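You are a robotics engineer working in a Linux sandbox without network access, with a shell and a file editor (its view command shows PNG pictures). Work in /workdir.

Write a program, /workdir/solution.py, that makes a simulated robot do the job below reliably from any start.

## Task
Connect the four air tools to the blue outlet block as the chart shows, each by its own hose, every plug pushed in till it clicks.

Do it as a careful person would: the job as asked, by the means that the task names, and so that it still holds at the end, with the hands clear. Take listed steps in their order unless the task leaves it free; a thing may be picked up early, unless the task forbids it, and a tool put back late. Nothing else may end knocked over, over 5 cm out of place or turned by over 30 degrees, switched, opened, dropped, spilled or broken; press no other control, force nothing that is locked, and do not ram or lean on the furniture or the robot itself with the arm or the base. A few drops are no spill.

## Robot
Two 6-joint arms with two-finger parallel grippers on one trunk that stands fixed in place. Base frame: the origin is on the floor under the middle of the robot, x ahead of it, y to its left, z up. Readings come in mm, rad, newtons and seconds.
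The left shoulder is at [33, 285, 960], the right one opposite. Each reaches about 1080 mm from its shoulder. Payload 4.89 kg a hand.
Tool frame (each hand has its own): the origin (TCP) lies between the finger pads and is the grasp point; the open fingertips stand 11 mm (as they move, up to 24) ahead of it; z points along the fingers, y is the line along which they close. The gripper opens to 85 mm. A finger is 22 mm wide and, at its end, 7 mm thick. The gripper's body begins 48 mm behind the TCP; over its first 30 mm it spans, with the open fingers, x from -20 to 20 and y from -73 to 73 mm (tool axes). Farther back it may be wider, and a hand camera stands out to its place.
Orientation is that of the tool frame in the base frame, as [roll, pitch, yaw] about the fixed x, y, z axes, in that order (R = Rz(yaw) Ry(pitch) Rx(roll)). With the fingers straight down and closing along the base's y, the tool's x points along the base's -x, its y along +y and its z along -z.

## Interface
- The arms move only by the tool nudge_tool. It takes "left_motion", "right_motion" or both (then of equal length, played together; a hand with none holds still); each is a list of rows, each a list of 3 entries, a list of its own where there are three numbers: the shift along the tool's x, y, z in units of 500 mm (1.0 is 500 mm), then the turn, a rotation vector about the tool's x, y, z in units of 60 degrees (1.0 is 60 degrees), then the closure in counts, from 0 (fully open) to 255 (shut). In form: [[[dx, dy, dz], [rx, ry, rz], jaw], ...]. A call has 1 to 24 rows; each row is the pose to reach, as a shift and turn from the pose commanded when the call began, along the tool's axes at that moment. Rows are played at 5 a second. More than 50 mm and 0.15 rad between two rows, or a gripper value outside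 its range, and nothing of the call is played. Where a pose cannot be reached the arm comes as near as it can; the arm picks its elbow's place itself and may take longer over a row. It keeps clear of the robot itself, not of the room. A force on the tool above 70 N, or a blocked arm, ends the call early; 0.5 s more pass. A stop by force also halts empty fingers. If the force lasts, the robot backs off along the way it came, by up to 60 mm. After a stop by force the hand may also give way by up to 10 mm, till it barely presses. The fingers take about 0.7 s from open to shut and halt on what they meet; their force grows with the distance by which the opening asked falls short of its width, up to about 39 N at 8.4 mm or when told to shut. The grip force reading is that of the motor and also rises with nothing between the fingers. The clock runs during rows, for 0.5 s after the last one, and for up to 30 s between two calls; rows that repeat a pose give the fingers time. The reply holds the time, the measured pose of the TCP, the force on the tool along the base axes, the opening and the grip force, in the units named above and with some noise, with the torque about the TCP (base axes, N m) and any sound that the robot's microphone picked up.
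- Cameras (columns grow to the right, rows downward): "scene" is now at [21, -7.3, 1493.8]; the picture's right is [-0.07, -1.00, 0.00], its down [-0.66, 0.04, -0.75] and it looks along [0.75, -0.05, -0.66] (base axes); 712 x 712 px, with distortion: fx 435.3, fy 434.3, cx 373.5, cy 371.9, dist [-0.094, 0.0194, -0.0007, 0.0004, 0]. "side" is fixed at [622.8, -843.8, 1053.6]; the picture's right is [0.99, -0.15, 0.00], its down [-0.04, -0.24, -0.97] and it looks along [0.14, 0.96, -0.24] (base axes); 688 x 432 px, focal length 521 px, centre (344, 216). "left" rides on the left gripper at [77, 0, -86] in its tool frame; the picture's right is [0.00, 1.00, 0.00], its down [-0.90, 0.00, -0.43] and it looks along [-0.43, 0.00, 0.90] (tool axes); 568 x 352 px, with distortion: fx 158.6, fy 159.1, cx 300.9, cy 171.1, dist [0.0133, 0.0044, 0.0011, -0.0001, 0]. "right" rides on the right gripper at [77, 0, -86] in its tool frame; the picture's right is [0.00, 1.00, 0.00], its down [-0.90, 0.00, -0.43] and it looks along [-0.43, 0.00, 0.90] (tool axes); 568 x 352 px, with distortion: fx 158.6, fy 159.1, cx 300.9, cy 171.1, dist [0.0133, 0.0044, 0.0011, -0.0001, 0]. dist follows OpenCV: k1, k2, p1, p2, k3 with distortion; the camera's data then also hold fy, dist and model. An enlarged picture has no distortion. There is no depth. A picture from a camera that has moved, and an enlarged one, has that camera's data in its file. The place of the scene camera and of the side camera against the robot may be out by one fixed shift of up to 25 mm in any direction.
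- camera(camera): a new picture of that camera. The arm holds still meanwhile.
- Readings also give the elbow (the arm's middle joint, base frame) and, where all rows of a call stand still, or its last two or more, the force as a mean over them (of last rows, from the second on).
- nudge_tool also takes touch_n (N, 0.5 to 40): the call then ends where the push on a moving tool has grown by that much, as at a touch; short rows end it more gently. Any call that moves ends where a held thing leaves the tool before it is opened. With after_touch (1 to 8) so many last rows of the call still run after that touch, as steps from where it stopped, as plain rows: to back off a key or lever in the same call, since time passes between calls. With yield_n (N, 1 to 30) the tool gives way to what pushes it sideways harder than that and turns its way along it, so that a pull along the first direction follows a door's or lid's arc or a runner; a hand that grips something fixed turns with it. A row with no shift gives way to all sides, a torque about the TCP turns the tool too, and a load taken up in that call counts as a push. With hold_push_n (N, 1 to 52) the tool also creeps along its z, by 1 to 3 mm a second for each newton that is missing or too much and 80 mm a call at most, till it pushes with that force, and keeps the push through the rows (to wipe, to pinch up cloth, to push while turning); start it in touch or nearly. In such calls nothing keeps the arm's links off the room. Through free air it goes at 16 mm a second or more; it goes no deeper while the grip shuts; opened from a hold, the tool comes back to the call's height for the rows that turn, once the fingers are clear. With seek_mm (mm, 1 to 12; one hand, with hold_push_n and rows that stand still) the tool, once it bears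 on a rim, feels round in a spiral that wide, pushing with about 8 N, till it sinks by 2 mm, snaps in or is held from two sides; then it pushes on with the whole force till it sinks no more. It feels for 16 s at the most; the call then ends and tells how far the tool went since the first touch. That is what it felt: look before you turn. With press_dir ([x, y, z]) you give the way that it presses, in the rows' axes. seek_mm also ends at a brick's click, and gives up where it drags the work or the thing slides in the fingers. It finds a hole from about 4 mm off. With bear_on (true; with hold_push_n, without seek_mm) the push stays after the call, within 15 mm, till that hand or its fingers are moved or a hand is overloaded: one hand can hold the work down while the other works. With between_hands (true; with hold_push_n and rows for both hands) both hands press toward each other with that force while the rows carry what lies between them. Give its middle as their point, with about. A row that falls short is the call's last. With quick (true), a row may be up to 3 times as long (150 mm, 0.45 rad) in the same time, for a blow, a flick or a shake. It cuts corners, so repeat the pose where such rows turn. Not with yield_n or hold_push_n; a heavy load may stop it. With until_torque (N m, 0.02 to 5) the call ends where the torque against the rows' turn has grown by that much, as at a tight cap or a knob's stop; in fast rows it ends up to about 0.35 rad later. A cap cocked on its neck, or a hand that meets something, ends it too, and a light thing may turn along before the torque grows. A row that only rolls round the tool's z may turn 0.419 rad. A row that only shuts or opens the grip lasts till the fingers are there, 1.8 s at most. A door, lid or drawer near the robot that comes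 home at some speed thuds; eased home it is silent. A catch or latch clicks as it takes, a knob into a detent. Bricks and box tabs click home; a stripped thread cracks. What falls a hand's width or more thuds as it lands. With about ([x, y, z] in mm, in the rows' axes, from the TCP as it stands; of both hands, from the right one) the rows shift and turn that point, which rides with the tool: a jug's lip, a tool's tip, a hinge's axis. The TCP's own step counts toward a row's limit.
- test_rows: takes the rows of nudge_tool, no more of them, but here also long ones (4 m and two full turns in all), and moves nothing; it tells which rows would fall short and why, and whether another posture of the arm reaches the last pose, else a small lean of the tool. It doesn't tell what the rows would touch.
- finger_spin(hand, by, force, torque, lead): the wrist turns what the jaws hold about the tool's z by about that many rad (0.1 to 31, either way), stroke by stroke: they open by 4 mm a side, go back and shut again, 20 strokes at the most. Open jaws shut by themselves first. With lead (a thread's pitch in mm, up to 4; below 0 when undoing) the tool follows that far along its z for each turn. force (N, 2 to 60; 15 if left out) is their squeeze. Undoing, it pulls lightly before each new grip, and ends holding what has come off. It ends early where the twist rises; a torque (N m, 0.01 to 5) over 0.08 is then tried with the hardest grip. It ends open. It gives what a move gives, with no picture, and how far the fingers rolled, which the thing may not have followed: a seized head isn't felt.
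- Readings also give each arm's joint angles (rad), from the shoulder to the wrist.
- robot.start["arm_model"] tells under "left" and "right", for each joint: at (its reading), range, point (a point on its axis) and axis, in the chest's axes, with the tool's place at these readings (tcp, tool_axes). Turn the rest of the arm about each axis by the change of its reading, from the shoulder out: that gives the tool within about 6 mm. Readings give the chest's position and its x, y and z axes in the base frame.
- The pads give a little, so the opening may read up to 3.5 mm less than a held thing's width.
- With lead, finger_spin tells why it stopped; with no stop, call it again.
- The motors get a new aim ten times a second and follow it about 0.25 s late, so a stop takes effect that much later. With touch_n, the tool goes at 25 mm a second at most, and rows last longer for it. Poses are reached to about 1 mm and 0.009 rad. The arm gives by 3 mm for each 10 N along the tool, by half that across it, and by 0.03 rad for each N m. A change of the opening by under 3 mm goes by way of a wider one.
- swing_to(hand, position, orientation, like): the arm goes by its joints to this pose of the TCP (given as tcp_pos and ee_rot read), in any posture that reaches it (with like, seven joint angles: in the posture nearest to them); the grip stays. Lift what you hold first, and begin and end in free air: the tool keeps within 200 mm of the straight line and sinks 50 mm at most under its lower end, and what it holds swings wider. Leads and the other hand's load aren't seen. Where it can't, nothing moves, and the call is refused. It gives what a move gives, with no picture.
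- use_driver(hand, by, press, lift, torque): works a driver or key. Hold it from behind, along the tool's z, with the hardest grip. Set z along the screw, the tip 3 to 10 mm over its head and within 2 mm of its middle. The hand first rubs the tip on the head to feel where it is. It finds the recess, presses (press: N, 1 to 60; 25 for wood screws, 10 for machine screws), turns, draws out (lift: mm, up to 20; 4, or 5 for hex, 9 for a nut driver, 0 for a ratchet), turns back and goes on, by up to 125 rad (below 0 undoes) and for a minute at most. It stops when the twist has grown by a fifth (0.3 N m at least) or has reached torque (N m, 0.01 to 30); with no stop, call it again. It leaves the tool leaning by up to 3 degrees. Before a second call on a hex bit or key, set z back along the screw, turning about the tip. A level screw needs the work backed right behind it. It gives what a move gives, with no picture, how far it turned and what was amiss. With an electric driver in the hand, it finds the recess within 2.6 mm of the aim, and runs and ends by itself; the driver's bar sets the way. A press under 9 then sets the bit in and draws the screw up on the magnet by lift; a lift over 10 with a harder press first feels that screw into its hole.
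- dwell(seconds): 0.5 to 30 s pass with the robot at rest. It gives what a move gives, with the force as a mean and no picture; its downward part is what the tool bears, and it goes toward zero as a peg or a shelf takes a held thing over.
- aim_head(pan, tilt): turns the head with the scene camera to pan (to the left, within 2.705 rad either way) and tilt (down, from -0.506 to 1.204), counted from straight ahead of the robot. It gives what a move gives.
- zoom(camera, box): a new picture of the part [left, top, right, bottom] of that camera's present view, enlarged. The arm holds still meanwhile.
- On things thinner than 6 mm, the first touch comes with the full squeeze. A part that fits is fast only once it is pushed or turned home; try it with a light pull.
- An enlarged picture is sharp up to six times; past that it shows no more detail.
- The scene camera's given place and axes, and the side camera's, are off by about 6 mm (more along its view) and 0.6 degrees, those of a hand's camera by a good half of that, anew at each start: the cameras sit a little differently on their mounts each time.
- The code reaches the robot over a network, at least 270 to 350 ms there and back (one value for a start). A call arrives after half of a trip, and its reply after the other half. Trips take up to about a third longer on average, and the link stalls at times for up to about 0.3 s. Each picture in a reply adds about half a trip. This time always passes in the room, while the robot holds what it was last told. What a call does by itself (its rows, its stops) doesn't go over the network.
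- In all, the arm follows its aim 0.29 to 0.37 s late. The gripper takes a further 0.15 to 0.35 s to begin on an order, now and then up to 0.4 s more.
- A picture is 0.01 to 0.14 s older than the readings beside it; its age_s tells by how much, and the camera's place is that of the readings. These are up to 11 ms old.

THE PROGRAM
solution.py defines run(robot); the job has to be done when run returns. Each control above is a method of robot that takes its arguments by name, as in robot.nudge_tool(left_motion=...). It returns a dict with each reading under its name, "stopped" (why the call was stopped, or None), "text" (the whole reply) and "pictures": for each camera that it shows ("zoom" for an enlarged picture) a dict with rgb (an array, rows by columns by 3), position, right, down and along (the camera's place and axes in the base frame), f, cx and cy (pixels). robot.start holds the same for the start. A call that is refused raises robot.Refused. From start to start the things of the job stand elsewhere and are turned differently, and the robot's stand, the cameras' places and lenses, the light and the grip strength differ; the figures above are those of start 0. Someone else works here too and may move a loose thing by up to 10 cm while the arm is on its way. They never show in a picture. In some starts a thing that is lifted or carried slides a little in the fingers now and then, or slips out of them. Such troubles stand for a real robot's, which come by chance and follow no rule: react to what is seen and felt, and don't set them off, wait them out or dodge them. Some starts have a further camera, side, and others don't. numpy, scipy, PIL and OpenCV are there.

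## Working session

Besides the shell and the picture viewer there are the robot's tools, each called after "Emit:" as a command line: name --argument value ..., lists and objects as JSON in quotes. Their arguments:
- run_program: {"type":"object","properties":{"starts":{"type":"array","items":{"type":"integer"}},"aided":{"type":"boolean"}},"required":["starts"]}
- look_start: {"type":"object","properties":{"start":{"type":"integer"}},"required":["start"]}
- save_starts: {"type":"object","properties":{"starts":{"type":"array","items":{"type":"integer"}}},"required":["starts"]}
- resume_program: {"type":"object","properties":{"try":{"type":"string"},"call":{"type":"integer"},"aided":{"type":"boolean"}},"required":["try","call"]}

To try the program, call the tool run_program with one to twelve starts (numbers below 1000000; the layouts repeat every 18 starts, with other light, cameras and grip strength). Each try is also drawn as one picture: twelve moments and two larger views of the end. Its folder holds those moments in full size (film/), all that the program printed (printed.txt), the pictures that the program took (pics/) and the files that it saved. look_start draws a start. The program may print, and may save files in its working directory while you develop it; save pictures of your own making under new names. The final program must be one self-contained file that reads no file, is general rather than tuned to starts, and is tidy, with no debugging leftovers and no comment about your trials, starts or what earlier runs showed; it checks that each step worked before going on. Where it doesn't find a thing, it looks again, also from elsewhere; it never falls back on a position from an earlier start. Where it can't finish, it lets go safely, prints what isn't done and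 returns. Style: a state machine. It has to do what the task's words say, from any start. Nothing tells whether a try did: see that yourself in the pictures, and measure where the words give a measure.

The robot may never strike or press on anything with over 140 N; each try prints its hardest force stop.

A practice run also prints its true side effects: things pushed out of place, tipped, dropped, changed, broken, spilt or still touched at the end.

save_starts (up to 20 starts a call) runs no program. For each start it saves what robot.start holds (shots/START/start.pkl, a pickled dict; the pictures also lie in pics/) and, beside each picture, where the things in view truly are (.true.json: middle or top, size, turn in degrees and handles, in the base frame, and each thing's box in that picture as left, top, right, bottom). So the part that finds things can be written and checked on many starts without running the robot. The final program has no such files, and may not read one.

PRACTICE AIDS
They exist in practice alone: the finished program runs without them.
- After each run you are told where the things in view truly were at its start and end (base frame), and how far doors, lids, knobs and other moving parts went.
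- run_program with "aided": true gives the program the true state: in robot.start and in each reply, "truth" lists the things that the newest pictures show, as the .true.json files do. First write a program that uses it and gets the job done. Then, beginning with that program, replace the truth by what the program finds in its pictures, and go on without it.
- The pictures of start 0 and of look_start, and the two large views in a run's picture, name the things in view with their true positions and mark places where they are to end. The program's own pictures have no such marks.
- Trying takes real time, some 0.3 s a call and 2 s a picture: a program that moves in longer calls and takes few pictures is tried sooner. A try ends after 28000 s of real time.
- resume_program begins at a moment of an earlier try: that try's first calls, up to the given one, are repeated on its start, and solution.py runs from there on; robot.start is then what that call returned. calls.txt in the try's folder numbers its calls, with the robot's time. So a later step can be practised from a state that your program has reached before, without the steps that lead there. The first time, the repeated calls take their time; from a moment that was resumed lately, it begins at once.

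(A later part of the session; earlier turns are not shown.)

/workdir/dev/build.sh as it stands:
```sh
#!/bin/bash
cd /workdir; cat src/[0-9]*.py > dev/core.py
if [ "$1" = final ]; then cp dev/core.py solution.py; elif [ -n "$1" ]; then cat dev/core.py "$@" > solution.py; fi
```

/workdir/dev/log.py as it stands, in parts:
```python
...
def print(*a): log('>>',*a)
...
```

Emit:
run_program --starts '[114,115,116,117,118,119,120,121,122,123,124,125]'

```text
start 114: the program ran to its end; ended at 506 s after 256 calls; force stops 0; side effects: none; picture: runs/021_start114/film.png
truly, at the start (base frame, mm): yellow air hose middle [820.0, -155.0, 743.0]; yellow plug middle [809.0, 84.0, 747.0], turned 31.0 degrees; yellow plug middle [830.0, -395.0, 747.0], turned 59.0 degrees; blue air hose middle [664.0, -121.0, 743.0]; blue plug middle [653.0, 118.0, 747.0], turned 32.0 degrees; blue plug middle [676.0, -361.0, 747.0], turned 106.0 degrees; red air hose middle [750.0, 47.0, 743.0]; red plug middle [750.0, 287.0, 747.0], turned 118.0 degrees; red plug middle [752.0, -193.0, 747.0], turned 125.0 degrees; green air hose middle [694.0, 33.0, 743.0]; green plug middle [705.0, 273.0, 747.0], turned 143.0 degrees; green plug middle [683.0, -206.0, 747.0], turned 133.0 degrees
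truly, at the end (base frame, mm): yellow air hose middle [709.0, 5.0, 761.0]; yellow plug middle [821.0, 120.0, 785.0], turned -61.0 degrees; yellow plug middle [821.0, -115.0, 785.0], turned 154.0 degrees; blue air hose middle [705.0, -163.0, 760.0]; blue plug middle [821.0, -65.0, 784.0], turned -16.0 degrees; blue plug middle [820.0, -265.0, 784.0], turned -157.0 degrees; red air hose middle [705.0, 85.0, 761.0]; red plug middle [821.0, 185.0, 784.0], turned -6.0 degrees; red plug middle [821.0, -15.0, 784.0], turned 153.0 degrees; green air hose middle [707.0, -84.0, 765.0]; green plug middle [821.0, 35.0, 785.0], turned -33.0 degrees; green plug middle [821.0, -200.0, 785.0], turned 180.0 degrees; clamp flange middle [798.0, -750.0, 861.0], turned -90.0 degrees
clicked 8 tasks 9 extra {1: 1} real 419

start 115: the program ran to its end; ended at 701 s after 346 calls; force stops 0; side effects: none; picture: runs/021_start115/film.png
truly, at the start (base frame, mm): yellow air hose middle [783.0, -81.0, 744.0]; yellow plug middle [818.0, 155.0, 747.0], turned -99.0 degrees; yellow plug middle [758.0, -319.0, 747.0], turned 177.0 degrees; blue air hose middle [704.0, -6.0, 744.0]; blue plug middle [653.0, 227.0, 747.0], turned 13.0 degrees; blue plug middle [751.0, -240.0, 747.0], turned -170.0 degrees; red air hose middle [763.0, 169.0, 743.0]; red plug middle [698.0, 398.0, 747.0], turned -7.0 degrees; red plug middle [834.0, -60.0, 747.0], turned -110.0 degrees; green air hose middle [720.0, 95.0, 744.0]; green plug middle [761.0, 331.0, 747.0], turned -104.0 degrees; green plug middle [696.0, -144.0, 747.0], turned 16.0 degrees
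truly, at the end (base frame, mm): yellow air hose middle [718.0, 129.0, 762.0]; yellow plug middle [821.0, 221.0, 785.0], turned -66.0 degrees; yellow plug middle [821.0, -15.0, 785.0], turned -91.0 degrees; blue air hose middle [717.0, -34.0, 762.0]; blue plug middle [821.0, 35.0, 785.0], turned 87.0 degrees; blue plug middle [820.0, -165.0, 784.0], turned 128.0 degrees; red air hose middle [711.0, 177.0, 760.0]; red plug middle [821.0, 285.0, 785.0], turned -76.0 degrees; red plug middle [821.0, 84.0, 785.0], turned -175.0 degrees; green air hose middle [708.0, 14.0, 762.0]; green plug middle [821.0, 135.0, 785.0], turned -75.0 degrees; green plug middle [820.0, -100.0, 784.0], turned 142.0 degrees; clamp flange middle [798.0, -650.0, 861.0], turned -90.0 degrees; clogged brush middle [798.0, -650.0, 844.0], turned -90.0 degrees; scrap tray middle [838.0, -450.0, 755.0], turned -90.0 degrees
clicked 8 tasks 14 extra {1: 1, 3: 1, 0: 1, 5: 3} real 615

start 116: the program ran to its end; ended at 543 s after 261 calls; force stops 0; side effects: none; picture: runs/021_start116/film.png
truly, at the start (base frame, mm): yellow air hose middle [760.0, 2.0, 744.0]; yellow plug middle [738.0, 240.0, 747.0], turned 174.0 degrees; yellow plug middle [782.0, -236.0, 747.0], turned -4.0 degrees; blue air hose middle [722.0, 163.0, 743.0]; blue plug middle [728.0, 402.0, 747.0], turned -13.0 degrees; blue plug middle [752.0, -70.0, 748.0], turned -68.0 degrees; red air hose middle [758.0, 43.0, 743.0]; red plug middle [776.0, 281.0, 747.0], turned -154.0 degrees; red plug middle [737.0, -195.0, 747.0], turned 175.0 degrees; green air hose middle [627.0, 87.0, 743.0]; green plug middle [613.0, 327.0, 747.0], turned 149.0 degrees; green plug middle [641.0, -152.0, 747.0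], turned 139.0 degrees
truly, at the end (base frame, mm): yellow air hose middle [660.0, 108.0, 762.0]; yellow plug middle [770.0, 220.0, 784.0], turned 84.0 degrees; yellow plug middle [771.0, -15.0, 784.0], turned 161.0 degrees; blue air hose middle [665.0, -32.0, 767.0]; blue plug middle [771.0, 35.0, 784.0], turned 12.0 degrees; blue plug middle [770.0, -165.0, 786.0], turned 86.0 degrees; red air hose middle [660.0, 164.0, 760.0]; red plug middle [770.0, 285.0, 784.0], turned 83.0 degrees; red plug middle [770.0, 84.0, 784.0], turned 97.0 degrees; green air hose middle [658.0, 17.0, 762.0]; green plug middle [771.0, 135.0, 785.0], turned 33.0 degrees; green plug middle [770.0, -100.0, 784.0], turned -136.0 degrees; clamp flange middle [748.0, -650.0, 861.0], turned -90.0 degrees; clogged brush middle [748.0, -650.0, 844.0], turned -90.0 degrees; scrap tray middle [788.0, -450.0, 755.0], turned -90.0 degrees
clicked 8 tasks 9 extra {7: 1} real 479

start 117: the program ran to its end; ended at 478 s after 238 calls; force stops 0; side effects: none; picture: runs/021_start117/film.png
truly, at the start (base frame, mm): yellow air hose middle [784.0, -83.0, 743.0]; yellow plug middle [800.0, 156.0, 747.0], turned 25.0 degrees; yellow plug middle [768.0, -322.0, 747.0], turned 55.0 degrees; blue air hose middle [646.0, 66.0, 743.0]; blue plug middle [645.0, 306.0, 747.0], turned 30.0 degrees; blue plug middle [647.0, -174.0, 747.0], turned 104.0 degrees; red air hose middle [744.0, 27.0, 743.0]; red plug middle [724.0, 263.0, 747.0], turned -9.0 degrees; red plug middle [753.0, -210.0, 747.0], turned -147.0 degrees; green air hose middle [711.0, -66.0, 744.0]; green plug middle [754.0, 166.0, 748.0], turned -112.0 degrees; green plug middle [709.0, -304.0, 747.0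], turned 0.0 degrees
truly, at the end (base frame, mm): yellow air hose middle [713.0, 51.0, 763.0]; yellow plug middle [821.0, 170.0, 784.0], turned -86.0 degrees; yellow plug middle [821.0, -64.0, 785.0], turned -109.0 degrees; blue air hose middle [726.0, -68.0, 766.0]; blue plug middle [821.0, -15.0, 784.0], turned 50.0 degrees; blue plug middle [821.0, -215.0, 785.0], turned -105.0 degrees; red air hose middle [730.0, 92.0, 762.0]; red plug middle [821.0, 235.0, 785.0], turned 13.0 degrees; red plug middle [821.0, 34.0, 785.0], turned -86.0 degrees; green air hose middle [708.0, -34.0, 763.0]; green plug middle [821.0, 85.0, 785.0], turned 27.0 degrees; green plug middle [821.0, -150.0, 785.0], turned -123.0 degrees; clamp flange middle [798.0, -700.0, 861.0], turned -90.0 degrees; clogged brush middle [798.0, -700.0, 844.0], turned -90.0 degrees; scrap tray middle [838.0, -500.0, 755.0], turned -90.0 degrees
clicked 8 tasks 8 extra {} real 420

start 118: the program ran to its end; ended at 635 s after 303 calls; force stops 0; side effects: none; picture: runs/021_start118/film.png
truly, at the start (base frame, mm): yellow air hose middle [749.0, -79.0, 744.0]; yellow plug middle [698.0, 152.0, 747.0], turned -71.0 degrees; yellow plug middle [804.0, -310.0, 747.0], turned -11.0 degrees; blue air hose middle [755.0, 24.0, 744.0]; blue plug middle [719.0, 259.0, 747.0], turned 177.0 degrees; blue plug middle [813.0, -207.0, 747.0], turned 12.0 degrees; red air hose middle [736.0, -92.0, 748.0]; red plug middle [761.0, 147.0, 747.0], turned -9.0 degrees; red plug middle [706.0, -330.0, 747.0], turned 174.0 degrees; green air hose middle [730.0, 54.0, 743.0]; green plug middle [777.0, 288.0, 747.0], turned -139.0 degrees; green plug middle [688.0, -181.0, 747.0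], turned 157.0 degrees
truly, at the end (base frame, mm): yellow air hose middle [708.0, 3.0, 762.0]; yellow plug middle [820.0, 119.0, 784.0], turned 5.0 degrees; yellow plug middle [820.0, -115.0, 784.0], turned 94.0 degrees; blue air hose middle [709.0, -181.0, 760.0]; blue plug middle [821.0, -65.0, 785.0], turned -91.0 degrees; blue plug middle [821.0, -265.0, 785.0], turned -82.0 degrees; red air hose middle [705.0, 75.0, 762.0]; red plug middle [821.0, 185.0, 785.0], turned -89.0 degrees; red plug middle [821.0, -15.0, 785.0], turned -90.0 degrees; green air hose middle [709.0, -76.0, 762.0]; green plug middle [821.0, 35.0, 785.0], turned 14.0 degrees; green plug middle [821.0, -200.0, 785.0], turned 155.0 degrees; clamp flange middle [798.0, -750.0, 861.0], turned -90.0 degrees
clicked 8 tasks 12 extra {7: 1, 4: 3} real 572

start 119: the program ran to its end; ended at 470 s after 241 calls; force stops 0; side effects: none; picture: runs/021_start119/film.png
truly, at the start (base frame, mm): yellow air hose middle [702.0, 192.0, 743.0]; yellow plug middle [718.0, 431.0, 747.0], turned 64.0 degrees; yellow plug middle [703.0, -47.0, 747.0], turned 115.0 degrees; blue air hose middle [667.0, -5.0, 743.0]; blue plug middle [661.0, 235.0, 747.0], turned 35.0 degrees; blue plug middle [673.0, -244.0, 747.0], turned 102.0 degrees; red air hose middle [719.0, 82.0, 744.0]; red plug middle [660.0, 312.0, 747.0], turned -65.0 degrees; red plug middle [744.0, -155.0, 747.0], turned 10.0 degrees; green air hose middle [615.0, 142.0, 743.0]; green plug middle [604.0, 382.0, 747.0], turned 149.0 degrees; green plug middle [627.0, -97.0, 747.0], turned 139.0 degrees
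truly, at the end (base frame, mm): yellow air hose middle [659.0, 157.0, 760.0]; yellow plug middle [771.0, 270.0, 785.0], turned 16.0 degrees; yellow plug middle [771.0, 35.0, 784.0], turned 94.0 degrees; blue air hose middle [659.0, 3.0, 763.0]; blue plug middle [771.0, 85.0, 785.0], turned -56.0 degrees; blue plug middle [771.0, -115.0, 785.0], turned -94.0 degrees; red air hose middle [666.0, 202.0, 763.0]; red plug middle [771.0, 335.0, 785.0], turned -53.0 degrees; red plug middle [771.0, 135.0, 784.0], turned 95.0 degrees; green air hose middle [669.0, 41.0, 764.0]; green plug middle [771.0, 185.0, 785.0], turned -33.0 degrees; green plug middle [771.0, -50.0, 785.0], turned -139.0 degrees; clamp flange middle [748.0, -600.0, 861.0], turned -90.0 degrees; clogged brush middle [748.0, -600.0, 844.0], turned -90.0 degrees; scrap tray middle [788.0, -400.0, 755.0], turned -90.0 degrees
clicked 8 tasks 8 extra {} real 428

start 120: the program ran to its end; ended at 475 s after 237 calls; force stops 0; side effects: none; picture: runs/021_start120/film.png
truly, at the start (base frame, mm): yellow air hose middle [773.0, -7.0, 746.0]; yellow plug middle [743.0, 231.0, 747.0], turned 2.0 degrees; yellow plug middle [804.0, -244.0, 747.0], turned -174.0 degrees; blue air hose middle [661.0, 7.0, 747.0]; blue plug middle [636.0, 245.0, 747.0], turned 4.0 degrees; blue plug middle [696.0, -230.0, 747.0], turned -166.0 degrees; red air hose middle [791.0, 75.0, 743.0]; red plug middle [834.0, 310.0, 747.0], turned -59.0 degrees; red plug middle [744.0, -159.0, 747.0], turned -167.0 degrees; green air hose middle [676.0, -13.0, 743.0]; green plug middle [691.0, 225.0, 747.0], turned -176.0 degrees; green plug middle [653.0, -251.0, 747.0], turned 165.0 degrees; scrap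 tray middle [838.0, -450.0, 755.0], turned -90.0 degrees
truly, at the end (base frame, mm): yellow air hose middle [724.0, 67.0, 762.0]; yellow plug middle [821.0, 220.0, 785.0], turned -89.0 degrees; yellow plug middle [820.0, -16.0, 785.0], turned -91.0 degrees; blue air hose middle [722.0, -22.0, 766.0]; blue plug middle [821.0, 35.0, 785.0], turned -91.0 degrees; blue plug middle [821.0, -164.0, 785.0], turned -91.0 degrees; red air hose middle [707.0, 179.0, 761.0]; red plug middle [821.0, 285.0, 784.0], turned 84.0 degrees; red plug middle [821.0, 85.0, 785.0], turned 142.0 degrees; green air hose middle [708.0, 19.0, 761.0]; green plug middle [821.0, 135.0, 784.0], turned -2.0 degrees; green plug middle [820.0, -100.0, 784.0], turned -95.0 degrees; clamp flange middle [798.0, -650.0, 861.0], turned -90.0 degrees; clogged brush middle [798.0, -650.0, 844.0], turned -90.0 degrees; scrap tray middle [838.0, -450.0, 755.0], turned -90.0 degrees
clicked 8 tasks 8 extra {} real 403

start 121: the program ran to its end; ended at 493 s after 253 calls; force stops 0; side effects: none; picture: runs/021_start121/film.png
truly, at the start (base frame, mm): yellow air hose middle [810.0, -67.0, 743.0]; yellow plug middle [809.0, 173.0, 747.0], turned 28.0 degrees; yellow plug middle [810.0, -307.0, 747.0], turned 57.0 degrees; blue air hose middle [652.0, -56.0, 743.0]; blue plug middle [643.0, 183.0, 747.0], turned 32.0 degrees; blue plug middle [661.0, -296.0, 747.0], turned 106.0 degrees; red air hose middle [778.0, 88.0, 743.0]; red plug middle [764.0, 327.0, 747.0], turned 122.0 degrees; red plug middle [793.0, -151.0, 747.0], turned 128.0 degrees; green air hose middle [697.0, -63.0, 743.0]; green plug middle [690.0, 177.0, 747.0], turned 147.0 degrees; green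 plug middle [703.0, -302.0, 747.0], turned 137.0 degrees
truly, at the end (base frame, mm): yellow air hose middle [708.0, 56.0, 760.0]; yellow plug middle [821.0, 170.0, 784.0], turned -39.0 degrees; yellow plug middle [821.0, -65.0, 785.0], turned 170.0 degrees; blue air hose middle [712.0, -89.0, 762.0]; blue plug middle [821.0, -15.0, 784.0], turned -54.0 degrees; blue plug middle [821.0, -215.0, 785.0], turned -167.0 degrees; red air hose middle [712.0, 113.0, 761.0]; red plug middle [821.0, 235.0, 785.0], turned -55.0 degrees; red plug middle [821.0, 34.0, 785.0], turned 94.0 degrees; green air hose middle [708.0, -35.0, 762.0]; green plug middle [821.0, 85.0, 784.0], turned -51.0 degrees; green plug middle [821.0, -150.0, 785.0], turned -113.0 degrees; clamp flange middle [798.0, -700.0, 861.0], turned -90.0 degrees; clogged brush middle [798.0, -700.0, 844.0], turned -90.0 degrees; scrap tray middle [838.0, -500.0, 755.0], turned -90.0 degrees
clicked 8 tasks 9 extra {1: 1} real 421

start 122: the program ran to its end; ended at 494 s after 255 calls; force stops 0; side effects: none; picture: runs/021_start122/film.png
truly, at the start (base frame, mm): yellow air hose middle [808.0, -35.0, 743.0]; yellow plug middle [775.0, 202.0, 747.0], turned 36.0 degrees; yellow plug middle [842.0, -273.0, 747.0], turned 65.0 degrees; blue air hose middle [747.0, 39.0, 743.0]; blue plug middle [755.0, 279.0, 747.0], turned 28.0 degrees; blue plug middle [740.0, -201.0, 747.0], turned 102.0 degrees; red air hose middle [854.0, 56.0, 743.0]; red plug middle [869.0, 295.0, 747.0], turned 115.0 degrees; red plug middle [839.0, -184.0, 747.0], turned 121.0 degrees; green air hose middle [709.0, 40.0, 743.0]; green plug middle [722.0, 280.0, 747.0], turned 143.0 degrees;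 green plug middle [697.0, -199.0, 747.0], turned 133.0 degrees; scrap tray middle [888.0, -400.0, 755.0], turned -90.0 degrees; clamp flange middle [848.0, -600.0, 861.0], turned -90.0 degrees; clogged brush middle [848.0, -600.0, 844.0], turned -90.0 degrees
truly, at the end (base frame, mm): yellow air hose middle [758.0, 153.0, 760.0]; yellow plug middle [871.0, 270.0, 784.0], turned -27.0 degrees; yellow plug middle [871.0, 35.0, 785.0], turned 140.0 degrees; blue air hose middle [762.0, 9.0, 761.0]; blue plug middle [871.0, 85.0, 785.0], turned 48.0 degrees; blue plug middle [871.0, -115.0, 785.0], turned 152.0 degrees; red air hose middle [763.0, 212.0, 760.0]; red plug middle [871.0, 335.0, 784.0], turned -87.0 degrees; red plug middle [871.0, 135.0, 785.0], turned 165.0 degrees; green air hose middle [758.0, 67.0, 761.0]; green plug middle [871.0, 185.0, 784.0], turned -20.0 degrees; green plug middle [871.0, -50.0, 784.0], turned -133.0 degrees; clamp flange middle [848.0, -600.0, 861.0], turned -90.0 degrees; clogged brush middle [848.0, -600.0, 844.0], turned -90.0 degrees
clicked 8 tasks 9 extra {3: 1} real 432

start 123: the program ran to its end; ended at 574 s after 292 calls; force stops 0; side effects: none; picture: runs/021_start123/film.png
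truly, at the start (base frame, mm): yellow air hose middle [750.0, -26.0, 744.0]; yellow plug middle [771.0, 213.0, 748.0], turned -98.0 degrees; yellow plug middle [735.0, -265.0, 747.0], turned 73.0 degrees; blue air hose middle [639.0, -76.0, 743.0]; blue plug middle [585.0, 156.0, 747.0], turned 11.0 degrees; blue plug middle [698.0, -308.0, 747.0], turned 15.0 degrees; red air hose middle [762.0, 107.0, 743.0]; red plug middle [762.0, 346.0, 747.0], turned -113.0 degrees; red plug middle [762.0, -133.0, 747.0], turned -127.0 degrees; green air hose middle [644.0, 59.0, 748.0]; green plug middle [624.0, 298.0, 747.0], turned -173.0 degrees; green plug middle [655.0, -181.0, 747.0], turned -1.0 degrees
truly, at the end (base frame, mm): yellow air hose middle [662.0, 113.0, 763.0]; yellow plug middle [771.0, 220.0, 785.0], turned 39.0 degrees; yellow plug middle [771.0, -15.0, 785.0], turned 91.0 degrees; blue air hose middle [660.0, -44.0, 766.0]; blue plug middle [771.0, 35.0, 785.0], turned -18.0 degrees; blue plug middle [770.0, -165.0, 784.0], turned -129.0 degrees; red air hose middle [662.0, 163.0, 760.0]; red plug middle [771.0, 285.0, 784.0], turned -39.0 degrees; red plug middle [770.0, 84.0, 785.0], turned -106.0 degrees; green air hose middle [658.0, 18.0, 766.0]; green plug middle [771.0, 135.0, 784.0], turned 93.0 degrees; green plug middle [771.0, -100.0, 784.0], turned 89.0 degrees; clamp flange middle [748.0, -650.0, 861.0], turned -90.0 degrees; clogged brush middle [748.0, -650.0, 844.0], turned -90.0 degrees; scrap tray middle [788.0, -450.0, 755.0], turned -90.0 degrees
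clicked 8 tasks 11 extra {3: 1, 1: 2} real 518

start 124: the program ran to its end; ended at 999 s after 469 calls; force stops 0; side effects: none; picture: runs/021_start124/film.png
truly, at the start (base frame, mm): yellow air hose middle [766.0, 139.0, 743.0]; yellow plug middle [766.0, 378.0, 747.0], turned 91.0 degrees; yellow plug middle [770.0, -101.0, 747.0], turned 4.0 degrees; blue air hose middle [695.0, 106.0, 746.0]; blue plug middle [697.0, 344.0, 747.0], turned 177.0 degrees; blue plug middle [757.0, -120.0, 747.0], turned 27.0 degrees; red air hose middle [866.0, 121.0, 743.0]; red plug middle [865.0, 361.0, 747.0], turned 118.0 degrees; red plug middle [867.0, -119.0, 747.0], turned 125.0 degrees; green air hose middle [711.0, 16.0, 746.0]; green plug middle [743.0, 254.0, 747.0], turned 173.0 degrees; green plug middle [692.0, -222.0, 747.0], turned -3.0 degrees
truly, at the end (base frame, mm): yellow air hose middle [773.0, 134.0, 775.0]; yellow plug middle [871.0, 220.0, 785.0], turned 87.0 degrees; yellow plug middle [870.0, -15.0, 786.0], turned 73.0 degrees; blue air hose middle [766.0, -47.0, 766.0]; blue plug middle [870.0, 35.0, 785.0], turned 87.0 degrees; blue plug middle [871.0, -165.0, 785.0], turned 91.0 degrees; red air hose middle [761.0, 166.0, 760.0]; red plug middle [870.0, 284.0, 785.0], turned -76.0 degrees; red plug middle [871.0, 84.0, 785.0], turned -91.0 degrees; green air hose middle [760.0, 16.0, 758.0]; green plug middle [871.0, 135.0, 785.0], turned 88.0 degrees; green plug middle [870.0, -100.0, 784.0], turned -160.0 degrees; clamp flange middle [848.0, -650.0, 861.0], turned -90.0 degrees; clogged brush middle [848.0, -650.0, 844.0], turned -90.0 degrees
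clicked 8 tasks 24 extra {3: 2, 6: 1, 7: 1, 1: 1, 5: 11} real 875

start 125: the program ran to its end; ended at 536 s after 268 calls; force stops 0; side effects: none; picture: runs/021_start125/film.png
truly, at the start (base frame, mm): yellow air hose middle [840.0, -103.0, 746.0]; yellow plug middle [842.0, 137.0, 747.0], turned -1.0 degrees; yellow plug middle [833.0, -343.0, 747.0], turned 179.0 degrees; blue air hose middle [692.0, -94.0, 743.0]; blue plug middle [685.0, 146.0, 747.0], turned 31.0 degrees; blue plug middle [700.0, -333.0, 747.0], turned 105.0 degrees; red air hose middle [816.0, 54.0, 746.0]; red plug middle [774.0, 290.0, 747.0], turned -160.0 degrees; red plug middle [865.0, -180.0, 747.0], turned -73.0 degrees; green air hose middle [778.0, 39.0, 743.0]; green plug middle [837.0, 271.0, 747.0], turned 159.0 degrees; green plug middle [727.0, -195.0, 747.0], turned 177.0 degrees; scrap tray middle [888.0, -550.0, 755.0], turned -90.0 degrees
truly, at the end (base frame, mm): yellow air hose middle [798.0, -48.0, 760.0]; yellow plug middle [870.0, 120.0, 784.0], turned -89.0 degrees; yellow plug middle [870.0, -114.0, 785.0], turned -95.0 degrees; blue air hose middle [770.0, -121.0, 762.0]; blue plug middle [871.0, -65.0, 785.0], turned -31.0 degrees; blue plug middle [870.0, -264.0, 784.0], turned 131.0 degrees; red air hose middle [820.0, 14.0, 775.0]; red plug middle [870.0, 183.0, 784.0], turned -80.0 degrees; red plug middle [870.0, -16.0, 785.0], turned 92.0 degrees; green air hose middle [761.0, -77.0, 759.0]; green plug middle [871.0, 35.0, 785.0], turned -7.0 degrees; green plug middle [871.0, -200.0, 785.0], turned -94.0 degrees
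clicked 8 tasks 10 extra {6: 1, 1: 1} real 506
```

```bash
cd /workdir/dev && export OMP_NUM_THREADS=1; python tl.py 21.124; python tl.py 21.115; python tl.py 21.125; python tl.py 21.118
```

```text
21.124:0 - green 2 left firm [-140 187 24]   | clicked  
21.124:1 - red 3 left hose [-18 261 24] DRAW to [-48 306 24] plug -17 300 7/-15 -178 7 | 
21.124:2 T green 6 right firm [-197 -292 24]   | the plug slipped out. 
21.124:3 T green 6 right firm [-234 -273 24]   | clicked  
21.124:4 - blue 4 left tilt 6 firm [-187 275 25]   | clicked  
21.124:5 T blue 7 right firm [-112 -212 24]   | clicked  
21.124:6 - yellow 1 left firm [-117 311 24]   | clicked  
21.124:7 - red 3 right lean 22 light [-23 -132 27]   | 
21.124:8 - red 3 left firm [-63 -94 24]   | clicked  
21.124:9 T red 0 left firm [-51 383 24]   | clicked  
21.124:10 T yellow 5 right light [-107 -198 31] SHOVE   | the plug isn't where it was. 
21.124:11 T yellow 5 left hose [-141 118 28] DRAW to [-141 163 24] plug -102 -196 7 | 
21.124:12 T yellow 5 right light [-119 -159 24] SHOVE   | the fingers didn't close on it alone. 
21.124:13 T yellow 5 left hose [-190 23 24] DRAW to [-176 233 24] plug -123 -163 7 | the fingers landed on something. 
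21.124:14 T yellow 5 right light [-123 -163 24] SHOVE   | the fingers didn't close on it alone. 
21.124:15 T yellow 5 left hose [-155 135 29] DRAW to [-140 165 24] plug -125 -164 7 | 
21.124:16 T yellow 5 right light [-141 -150 24] SHOVE   |  w:F7
21.124:17 T yellow 5 left hose [-135 84 38] DRAW to [-135 234 24] plug -130 -227 7 | 
21.124:18 - yellow 1 left firm [-21 161 62] INMOUTH   | clicked  
21.124:19 T yellow 5 left light [-158 -30 24] SHOVE   | the fingers landed on something. 
21.124:20 T yellow 5 left hose [-198 39 24] DRAW to [-169 174 24] plug -161 -33 7 | 
21.124:21 T yellow 5 left light [-141 79 24]   | 
21.124:22 T yellow 5 left tilt 12 lean -15 firm [-129 -55 28]   | clicked  
21.124:23 T blue 7 right firm [-21 -225 61] INMOUTH   | clicked  
21.115:0 - blue 4 left firm [-179 160 24]   | clicked  
21.115:1 - yellow 1 left lean -30 light [-24 105 27]   | 
21.115:2 - yellow 1 left firm [-144 72 24]   | clicked  
21.115:3 T blue 7 right firm [-85 -343 24]   | clicked  
21.115:4 - green 2 left firm [-74 264 24]   | clicked  
21.115:5 T green 6 right firm [-135 -250 24]   | clicked  
21.115:6 - red 3 right lean 30 light [-14 -109 27]   | 
21.115:7 - red 3 left firm [-65 -94 24]   | clicked  
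21.115:8 T red 0 left firm [-139 382 24]   | clicked  
21.115:9 T yellow 5 left hose [-129 86 35] DRAW to [-129 206 24] plug -95 -234 7 | 
21.115:10 T yellow 5 left hose [-160 169 41] DRAW to [-160 199 24] plug -130 -128 8 | 
21.115:11 T yellow 5 left tilt 6 lean -30 light [-125 -100 28]   | 
21.115:12 T yellow 5 right firm [-102 -110 24]   | clicked  
21.115:13 T red 0 left firm [-21 225 61] INMOUTH   | clicked  
21.125:0 - blue 4 right firm [-197 180 24]   | clicked  
21.125:1 T blue 7 right firm [-176 -340 24]   | clicked  
21.125:2 - yellow 5 right firm [-49 -294 24]   | clicked  
21.125:3 - red 3 right tilt 6 lean 15 firm [-24 -130 27]   | clicked  
21.125:4 - green 2 left tilt 6 firm [-48 304 25]   | clicked  
21.125:5 T red 0 left firm [-190 202 24]   | clicked  
21.125:6 T green 6 right firm [-155 -228 24]   | the plug slipped out. 
21.125:7 T green 6 right firm [-147 -236 24]   | clicked  
21.125:8 T yellow 1 left lean -15 light [-54 162 26] SHOVE   | the fingers didn't close on it alone. 
21.125:9 T yellow 1 left lean -15 firm [-35 152 26]   | clicked  
21.118:0 - red 3 right firm [-125 -283 24]   | clicked  
21.118:1 - yellow 5 right lean 15 firm [-34 -263 26]   | clicked  
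21.118:2 T red 0 left firm [-21 327 24]   | clicked  
21.118:3 - blue 7 right lean 22 light [-30 -155 27]   | 
21.118:4 - blue 7 right firm [-64 -165 24]   | clicked  
21.118:5 - green 2 left firm [-57 321 24]   | clicked  
21.118:6 T green 6 right firm [-151 -203 24]   | clicked  
21.118:7 T yellow 1 left firm [-138 254 24]   | clicked  
21.118:8 T blue 4 left light [-129 150 24] SHOVE   | the fingers didn't close on it alone. 
21.118:9 T blue 4 right hose [-134 -128 25] DRAW to [-179 -233 24] plug -134 154 7 | 
21.118:10 T blue 4 left light [-176 46 24] SHOVE   | 
21.118:11 T blue 4 left tilt 6 firm [-102 109 31]   | clicked  
```

View /workdir/runs/021_start124/film.png

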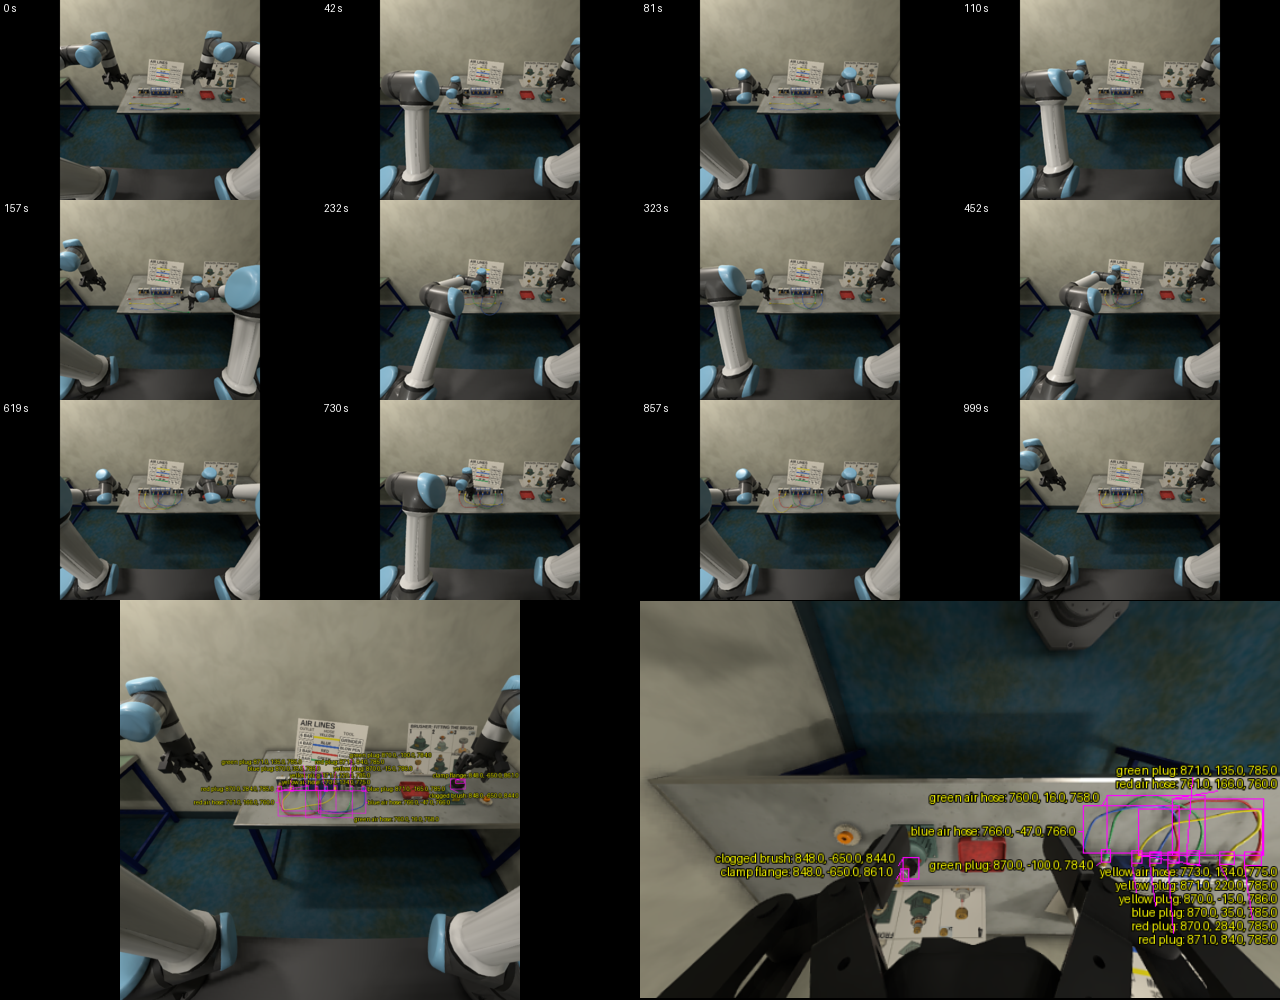

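```bash
cd /workdir/dev && ./build.sh && cat > lint.py <<'EOF'
import ast,re,sys,collections
src=open('/workdir/dev/core.py').read(); tree=ast.parse(src)
names=collections.Counter()
for n in ast.walk(tree):
    if isinstance(n,ast.Name) and isinstance(n.ctx,ast.Load): names[n.id]+=1
    if isinstance(n,ast.Attribute) and isinstance(n.ctx,ast.Load): names[n.attr]+=1
for n in ast.walk(tree):
    if isinstance(n,(ast.FunctionDef,ast.ClassDef)) and not names[n.name] and not n.name.startswith('__'): print('unused def',n.name)
    if isinstance(n,(ast.Import,ast.ImportFrom)):
        for a in n.names:
            if not names[(a.asname or a.name).split('.')[0]]: print('unused import',a.name)
    if isinstance(n,ast.Attribute) and isinstance(n.ctx,ast.Store) and not names[n.attr]: print('unused attr',n.attr,n.lineno)
for top in [tree]+[n for n in tree.body if isinstance(n,ast.ClassDef)]:
    for n in top.body:
        if isinstance(n,(ast.Assign,ast.AnnAssign)):
            for m in ast.walk(n):
                if isinstance(m,ast.Name) and isinstance(m.ctx,ast.Store) and not names[m.id]: print('unused const',m.id)
for f in ast.walk(tree):
    if isinstance(f,ast.FunctionDef):
        loads={m.id for m in ast.walk(f) if isinstance(m,ast.Name) and isinstance(m.ctx,ast.Load)}
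        stores={m.id for m in ast.walk(f) if isinstance(m,ast.Name) and isinstance(m.ctx,ast.Store)}|{a.arg for a in f.args.args}
        u=stores-loads-{'_','self','cls'}
        if u: print('unused local',f.name,u)
L=src.split('\n'); print(len(L),'lines;',sum(len(l)>120 for l in L),'over 120')
if len(sys.argv)>1:
  for i,l in enumerate(L):
    if len(l)>120: print(i+1,len(l),l)
EOF
python lint.py 1
```

```text
unused def on_plane
1714 lines; 31 over 120
179 122     """Hue, colourfulness and brightness of a picture, balanced on its grey parts.  Colours darker than dim count less."""
294 122     return [np.array([left, top, left + width, top + height], float) for left, top, width, height, _ in stats[ranked[:4]]]
328 123     shift = shifts[[sum(np.minimum(misses(view, holes, shifts).min(-1), 16).sum(-1) for _, view, holes in found).argmin()]]
434 123     return word_shape(biggest_patch(strip, cv2.morphologyEx(white.astype(np.uint8), cv2.MORPH_OPEN, np.ones((3, 3))), 0.1))
603 127     """The plugs of this colour in a zone apart from those taken, the surest first.  They are sought where it lies thickest."""
615 121         plugs.append(fit_plug(sights, colour, Plug(centres[best], *angles[:, best]), [4.0, 3.0, 4.0, 0.25, 0.12], floor))
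627 123     bends = np.array(list(itertools.product([-0.7, -0.4, -0.22, -0.1, 0, 0.1, 0.22, 0.4, 0.7], [-0.6, -0.2, 0, 0.2, 0.6])))
760 126         return Plug(pose.tcp + self.place @ pose.axes, pose.yaw + math.acos(self.sense), self.sense * (pose.tilt - self.tilt))
885 131         """How badly a hose gets hooked round connected ones that it runs under, if its first plug is carried from these places."""
910 121         """The best task in which the fingers get at a hose's first plug, lying like this among these things; or None."""
916 128                 upright = Hold.deepest("left", PLUG_RADIUS, behind, 0.0, lean).pose_for(plug.centre, plug.yaw, plug.pitch, lean)
940 125         hand = "left" if plug.centre[1] + 5 * (self.row.holes[self.coupler_for(hose), 1] - hose.line[-1, 1]) > 0 else "right"
944 123         return Task(hose, self.coupler_for(hose), hold, hold.pose_for(plug.centre, yaw, max(plug.pitch, -0.75)), CATCH_GAP)
959 121         """The poses that draw a gripped plug out from under other things and bring it to z, in front of the couplers."""
981 129         return (1.5 * np.minimum(to_limp, 35) + 0.7 * np.minimum(to_rigid, 60) - np.maximum(self.row.local(places)[:, 0] + 20, 0)
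990 125         """How sharply a hose must bend between its far plug and its point of this number, taken to these points unturned."""
1007 122         to_go, then_to_go = (np.linalg.norm((places - point)[:, :2], axis=1) for point in (held, row.holes[task.coupler]))
1059 130         merit = (self.freedom(hose, places) + eagerness * moved - 80 * hooked - 0.2 * lengths - 0.05 * TRACE_STEP * min(index, 30)
1068 136             (spare_now, spare), (kink_now, kink) = ([measure(hose, index, at) for at in points] for measure in (self.tether, self.kink))
1085 128         """A task that draws a hose till its first plug lies free, or None.  The grip and stroke vary with the effort so far."""
1168 121         """The best task, or None.  Each coupler's plug has had so many tasks, and so many failures where it lies now."""
1285 121         """Draw the hand back along a way, by a few small steps at most, till its push is under limit.  True if it is."""
1337 123     # Where a camera looks at the bench from, and at what hangs before it: a place in the row's frame, and the hand's tilt.
1447 131             body.move({hand: [body.camera_pose(hand, row.point(ahead, side * max(left, 135), height), row.yaw, math.radians(tilt))]
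1450 128                 sights.append(Sight(body.zoom_on(hand, row.point(*corners(ahead_span, (-side * 50, side * 470), height_span)))))
1468 124         """The couplers whose clicked plugs are seen as deep in them as when first seen; the last check is the strictest."""
1472 129         return {k for k in self.clicked.intersection(gaps) if gaps[k] < self.seat_gaps.setdefault(k, min(gaps[k], 1.8)) + leeway}
1490 123         plug = fit_plug([sight], colour, guess, [3.0, 2.5, 0.5, 0.12, 0.02], min(row.bench, guess.centre[2] - PLUG_RADIUS))
1557 129         """Take what the hand holds along a path; with a hose that is fast at its far end, only till it pulls.  True if there."""
1643 124         """Carry what the hand holds along the task's path, and set it on the bench; a little way back if a hose is taut."""
1709 122                   wait=(5 if task.on_plug else 8) * shut, rest=2 * (not task.on_plug), gaps={hand: gap} if shut else None)
```

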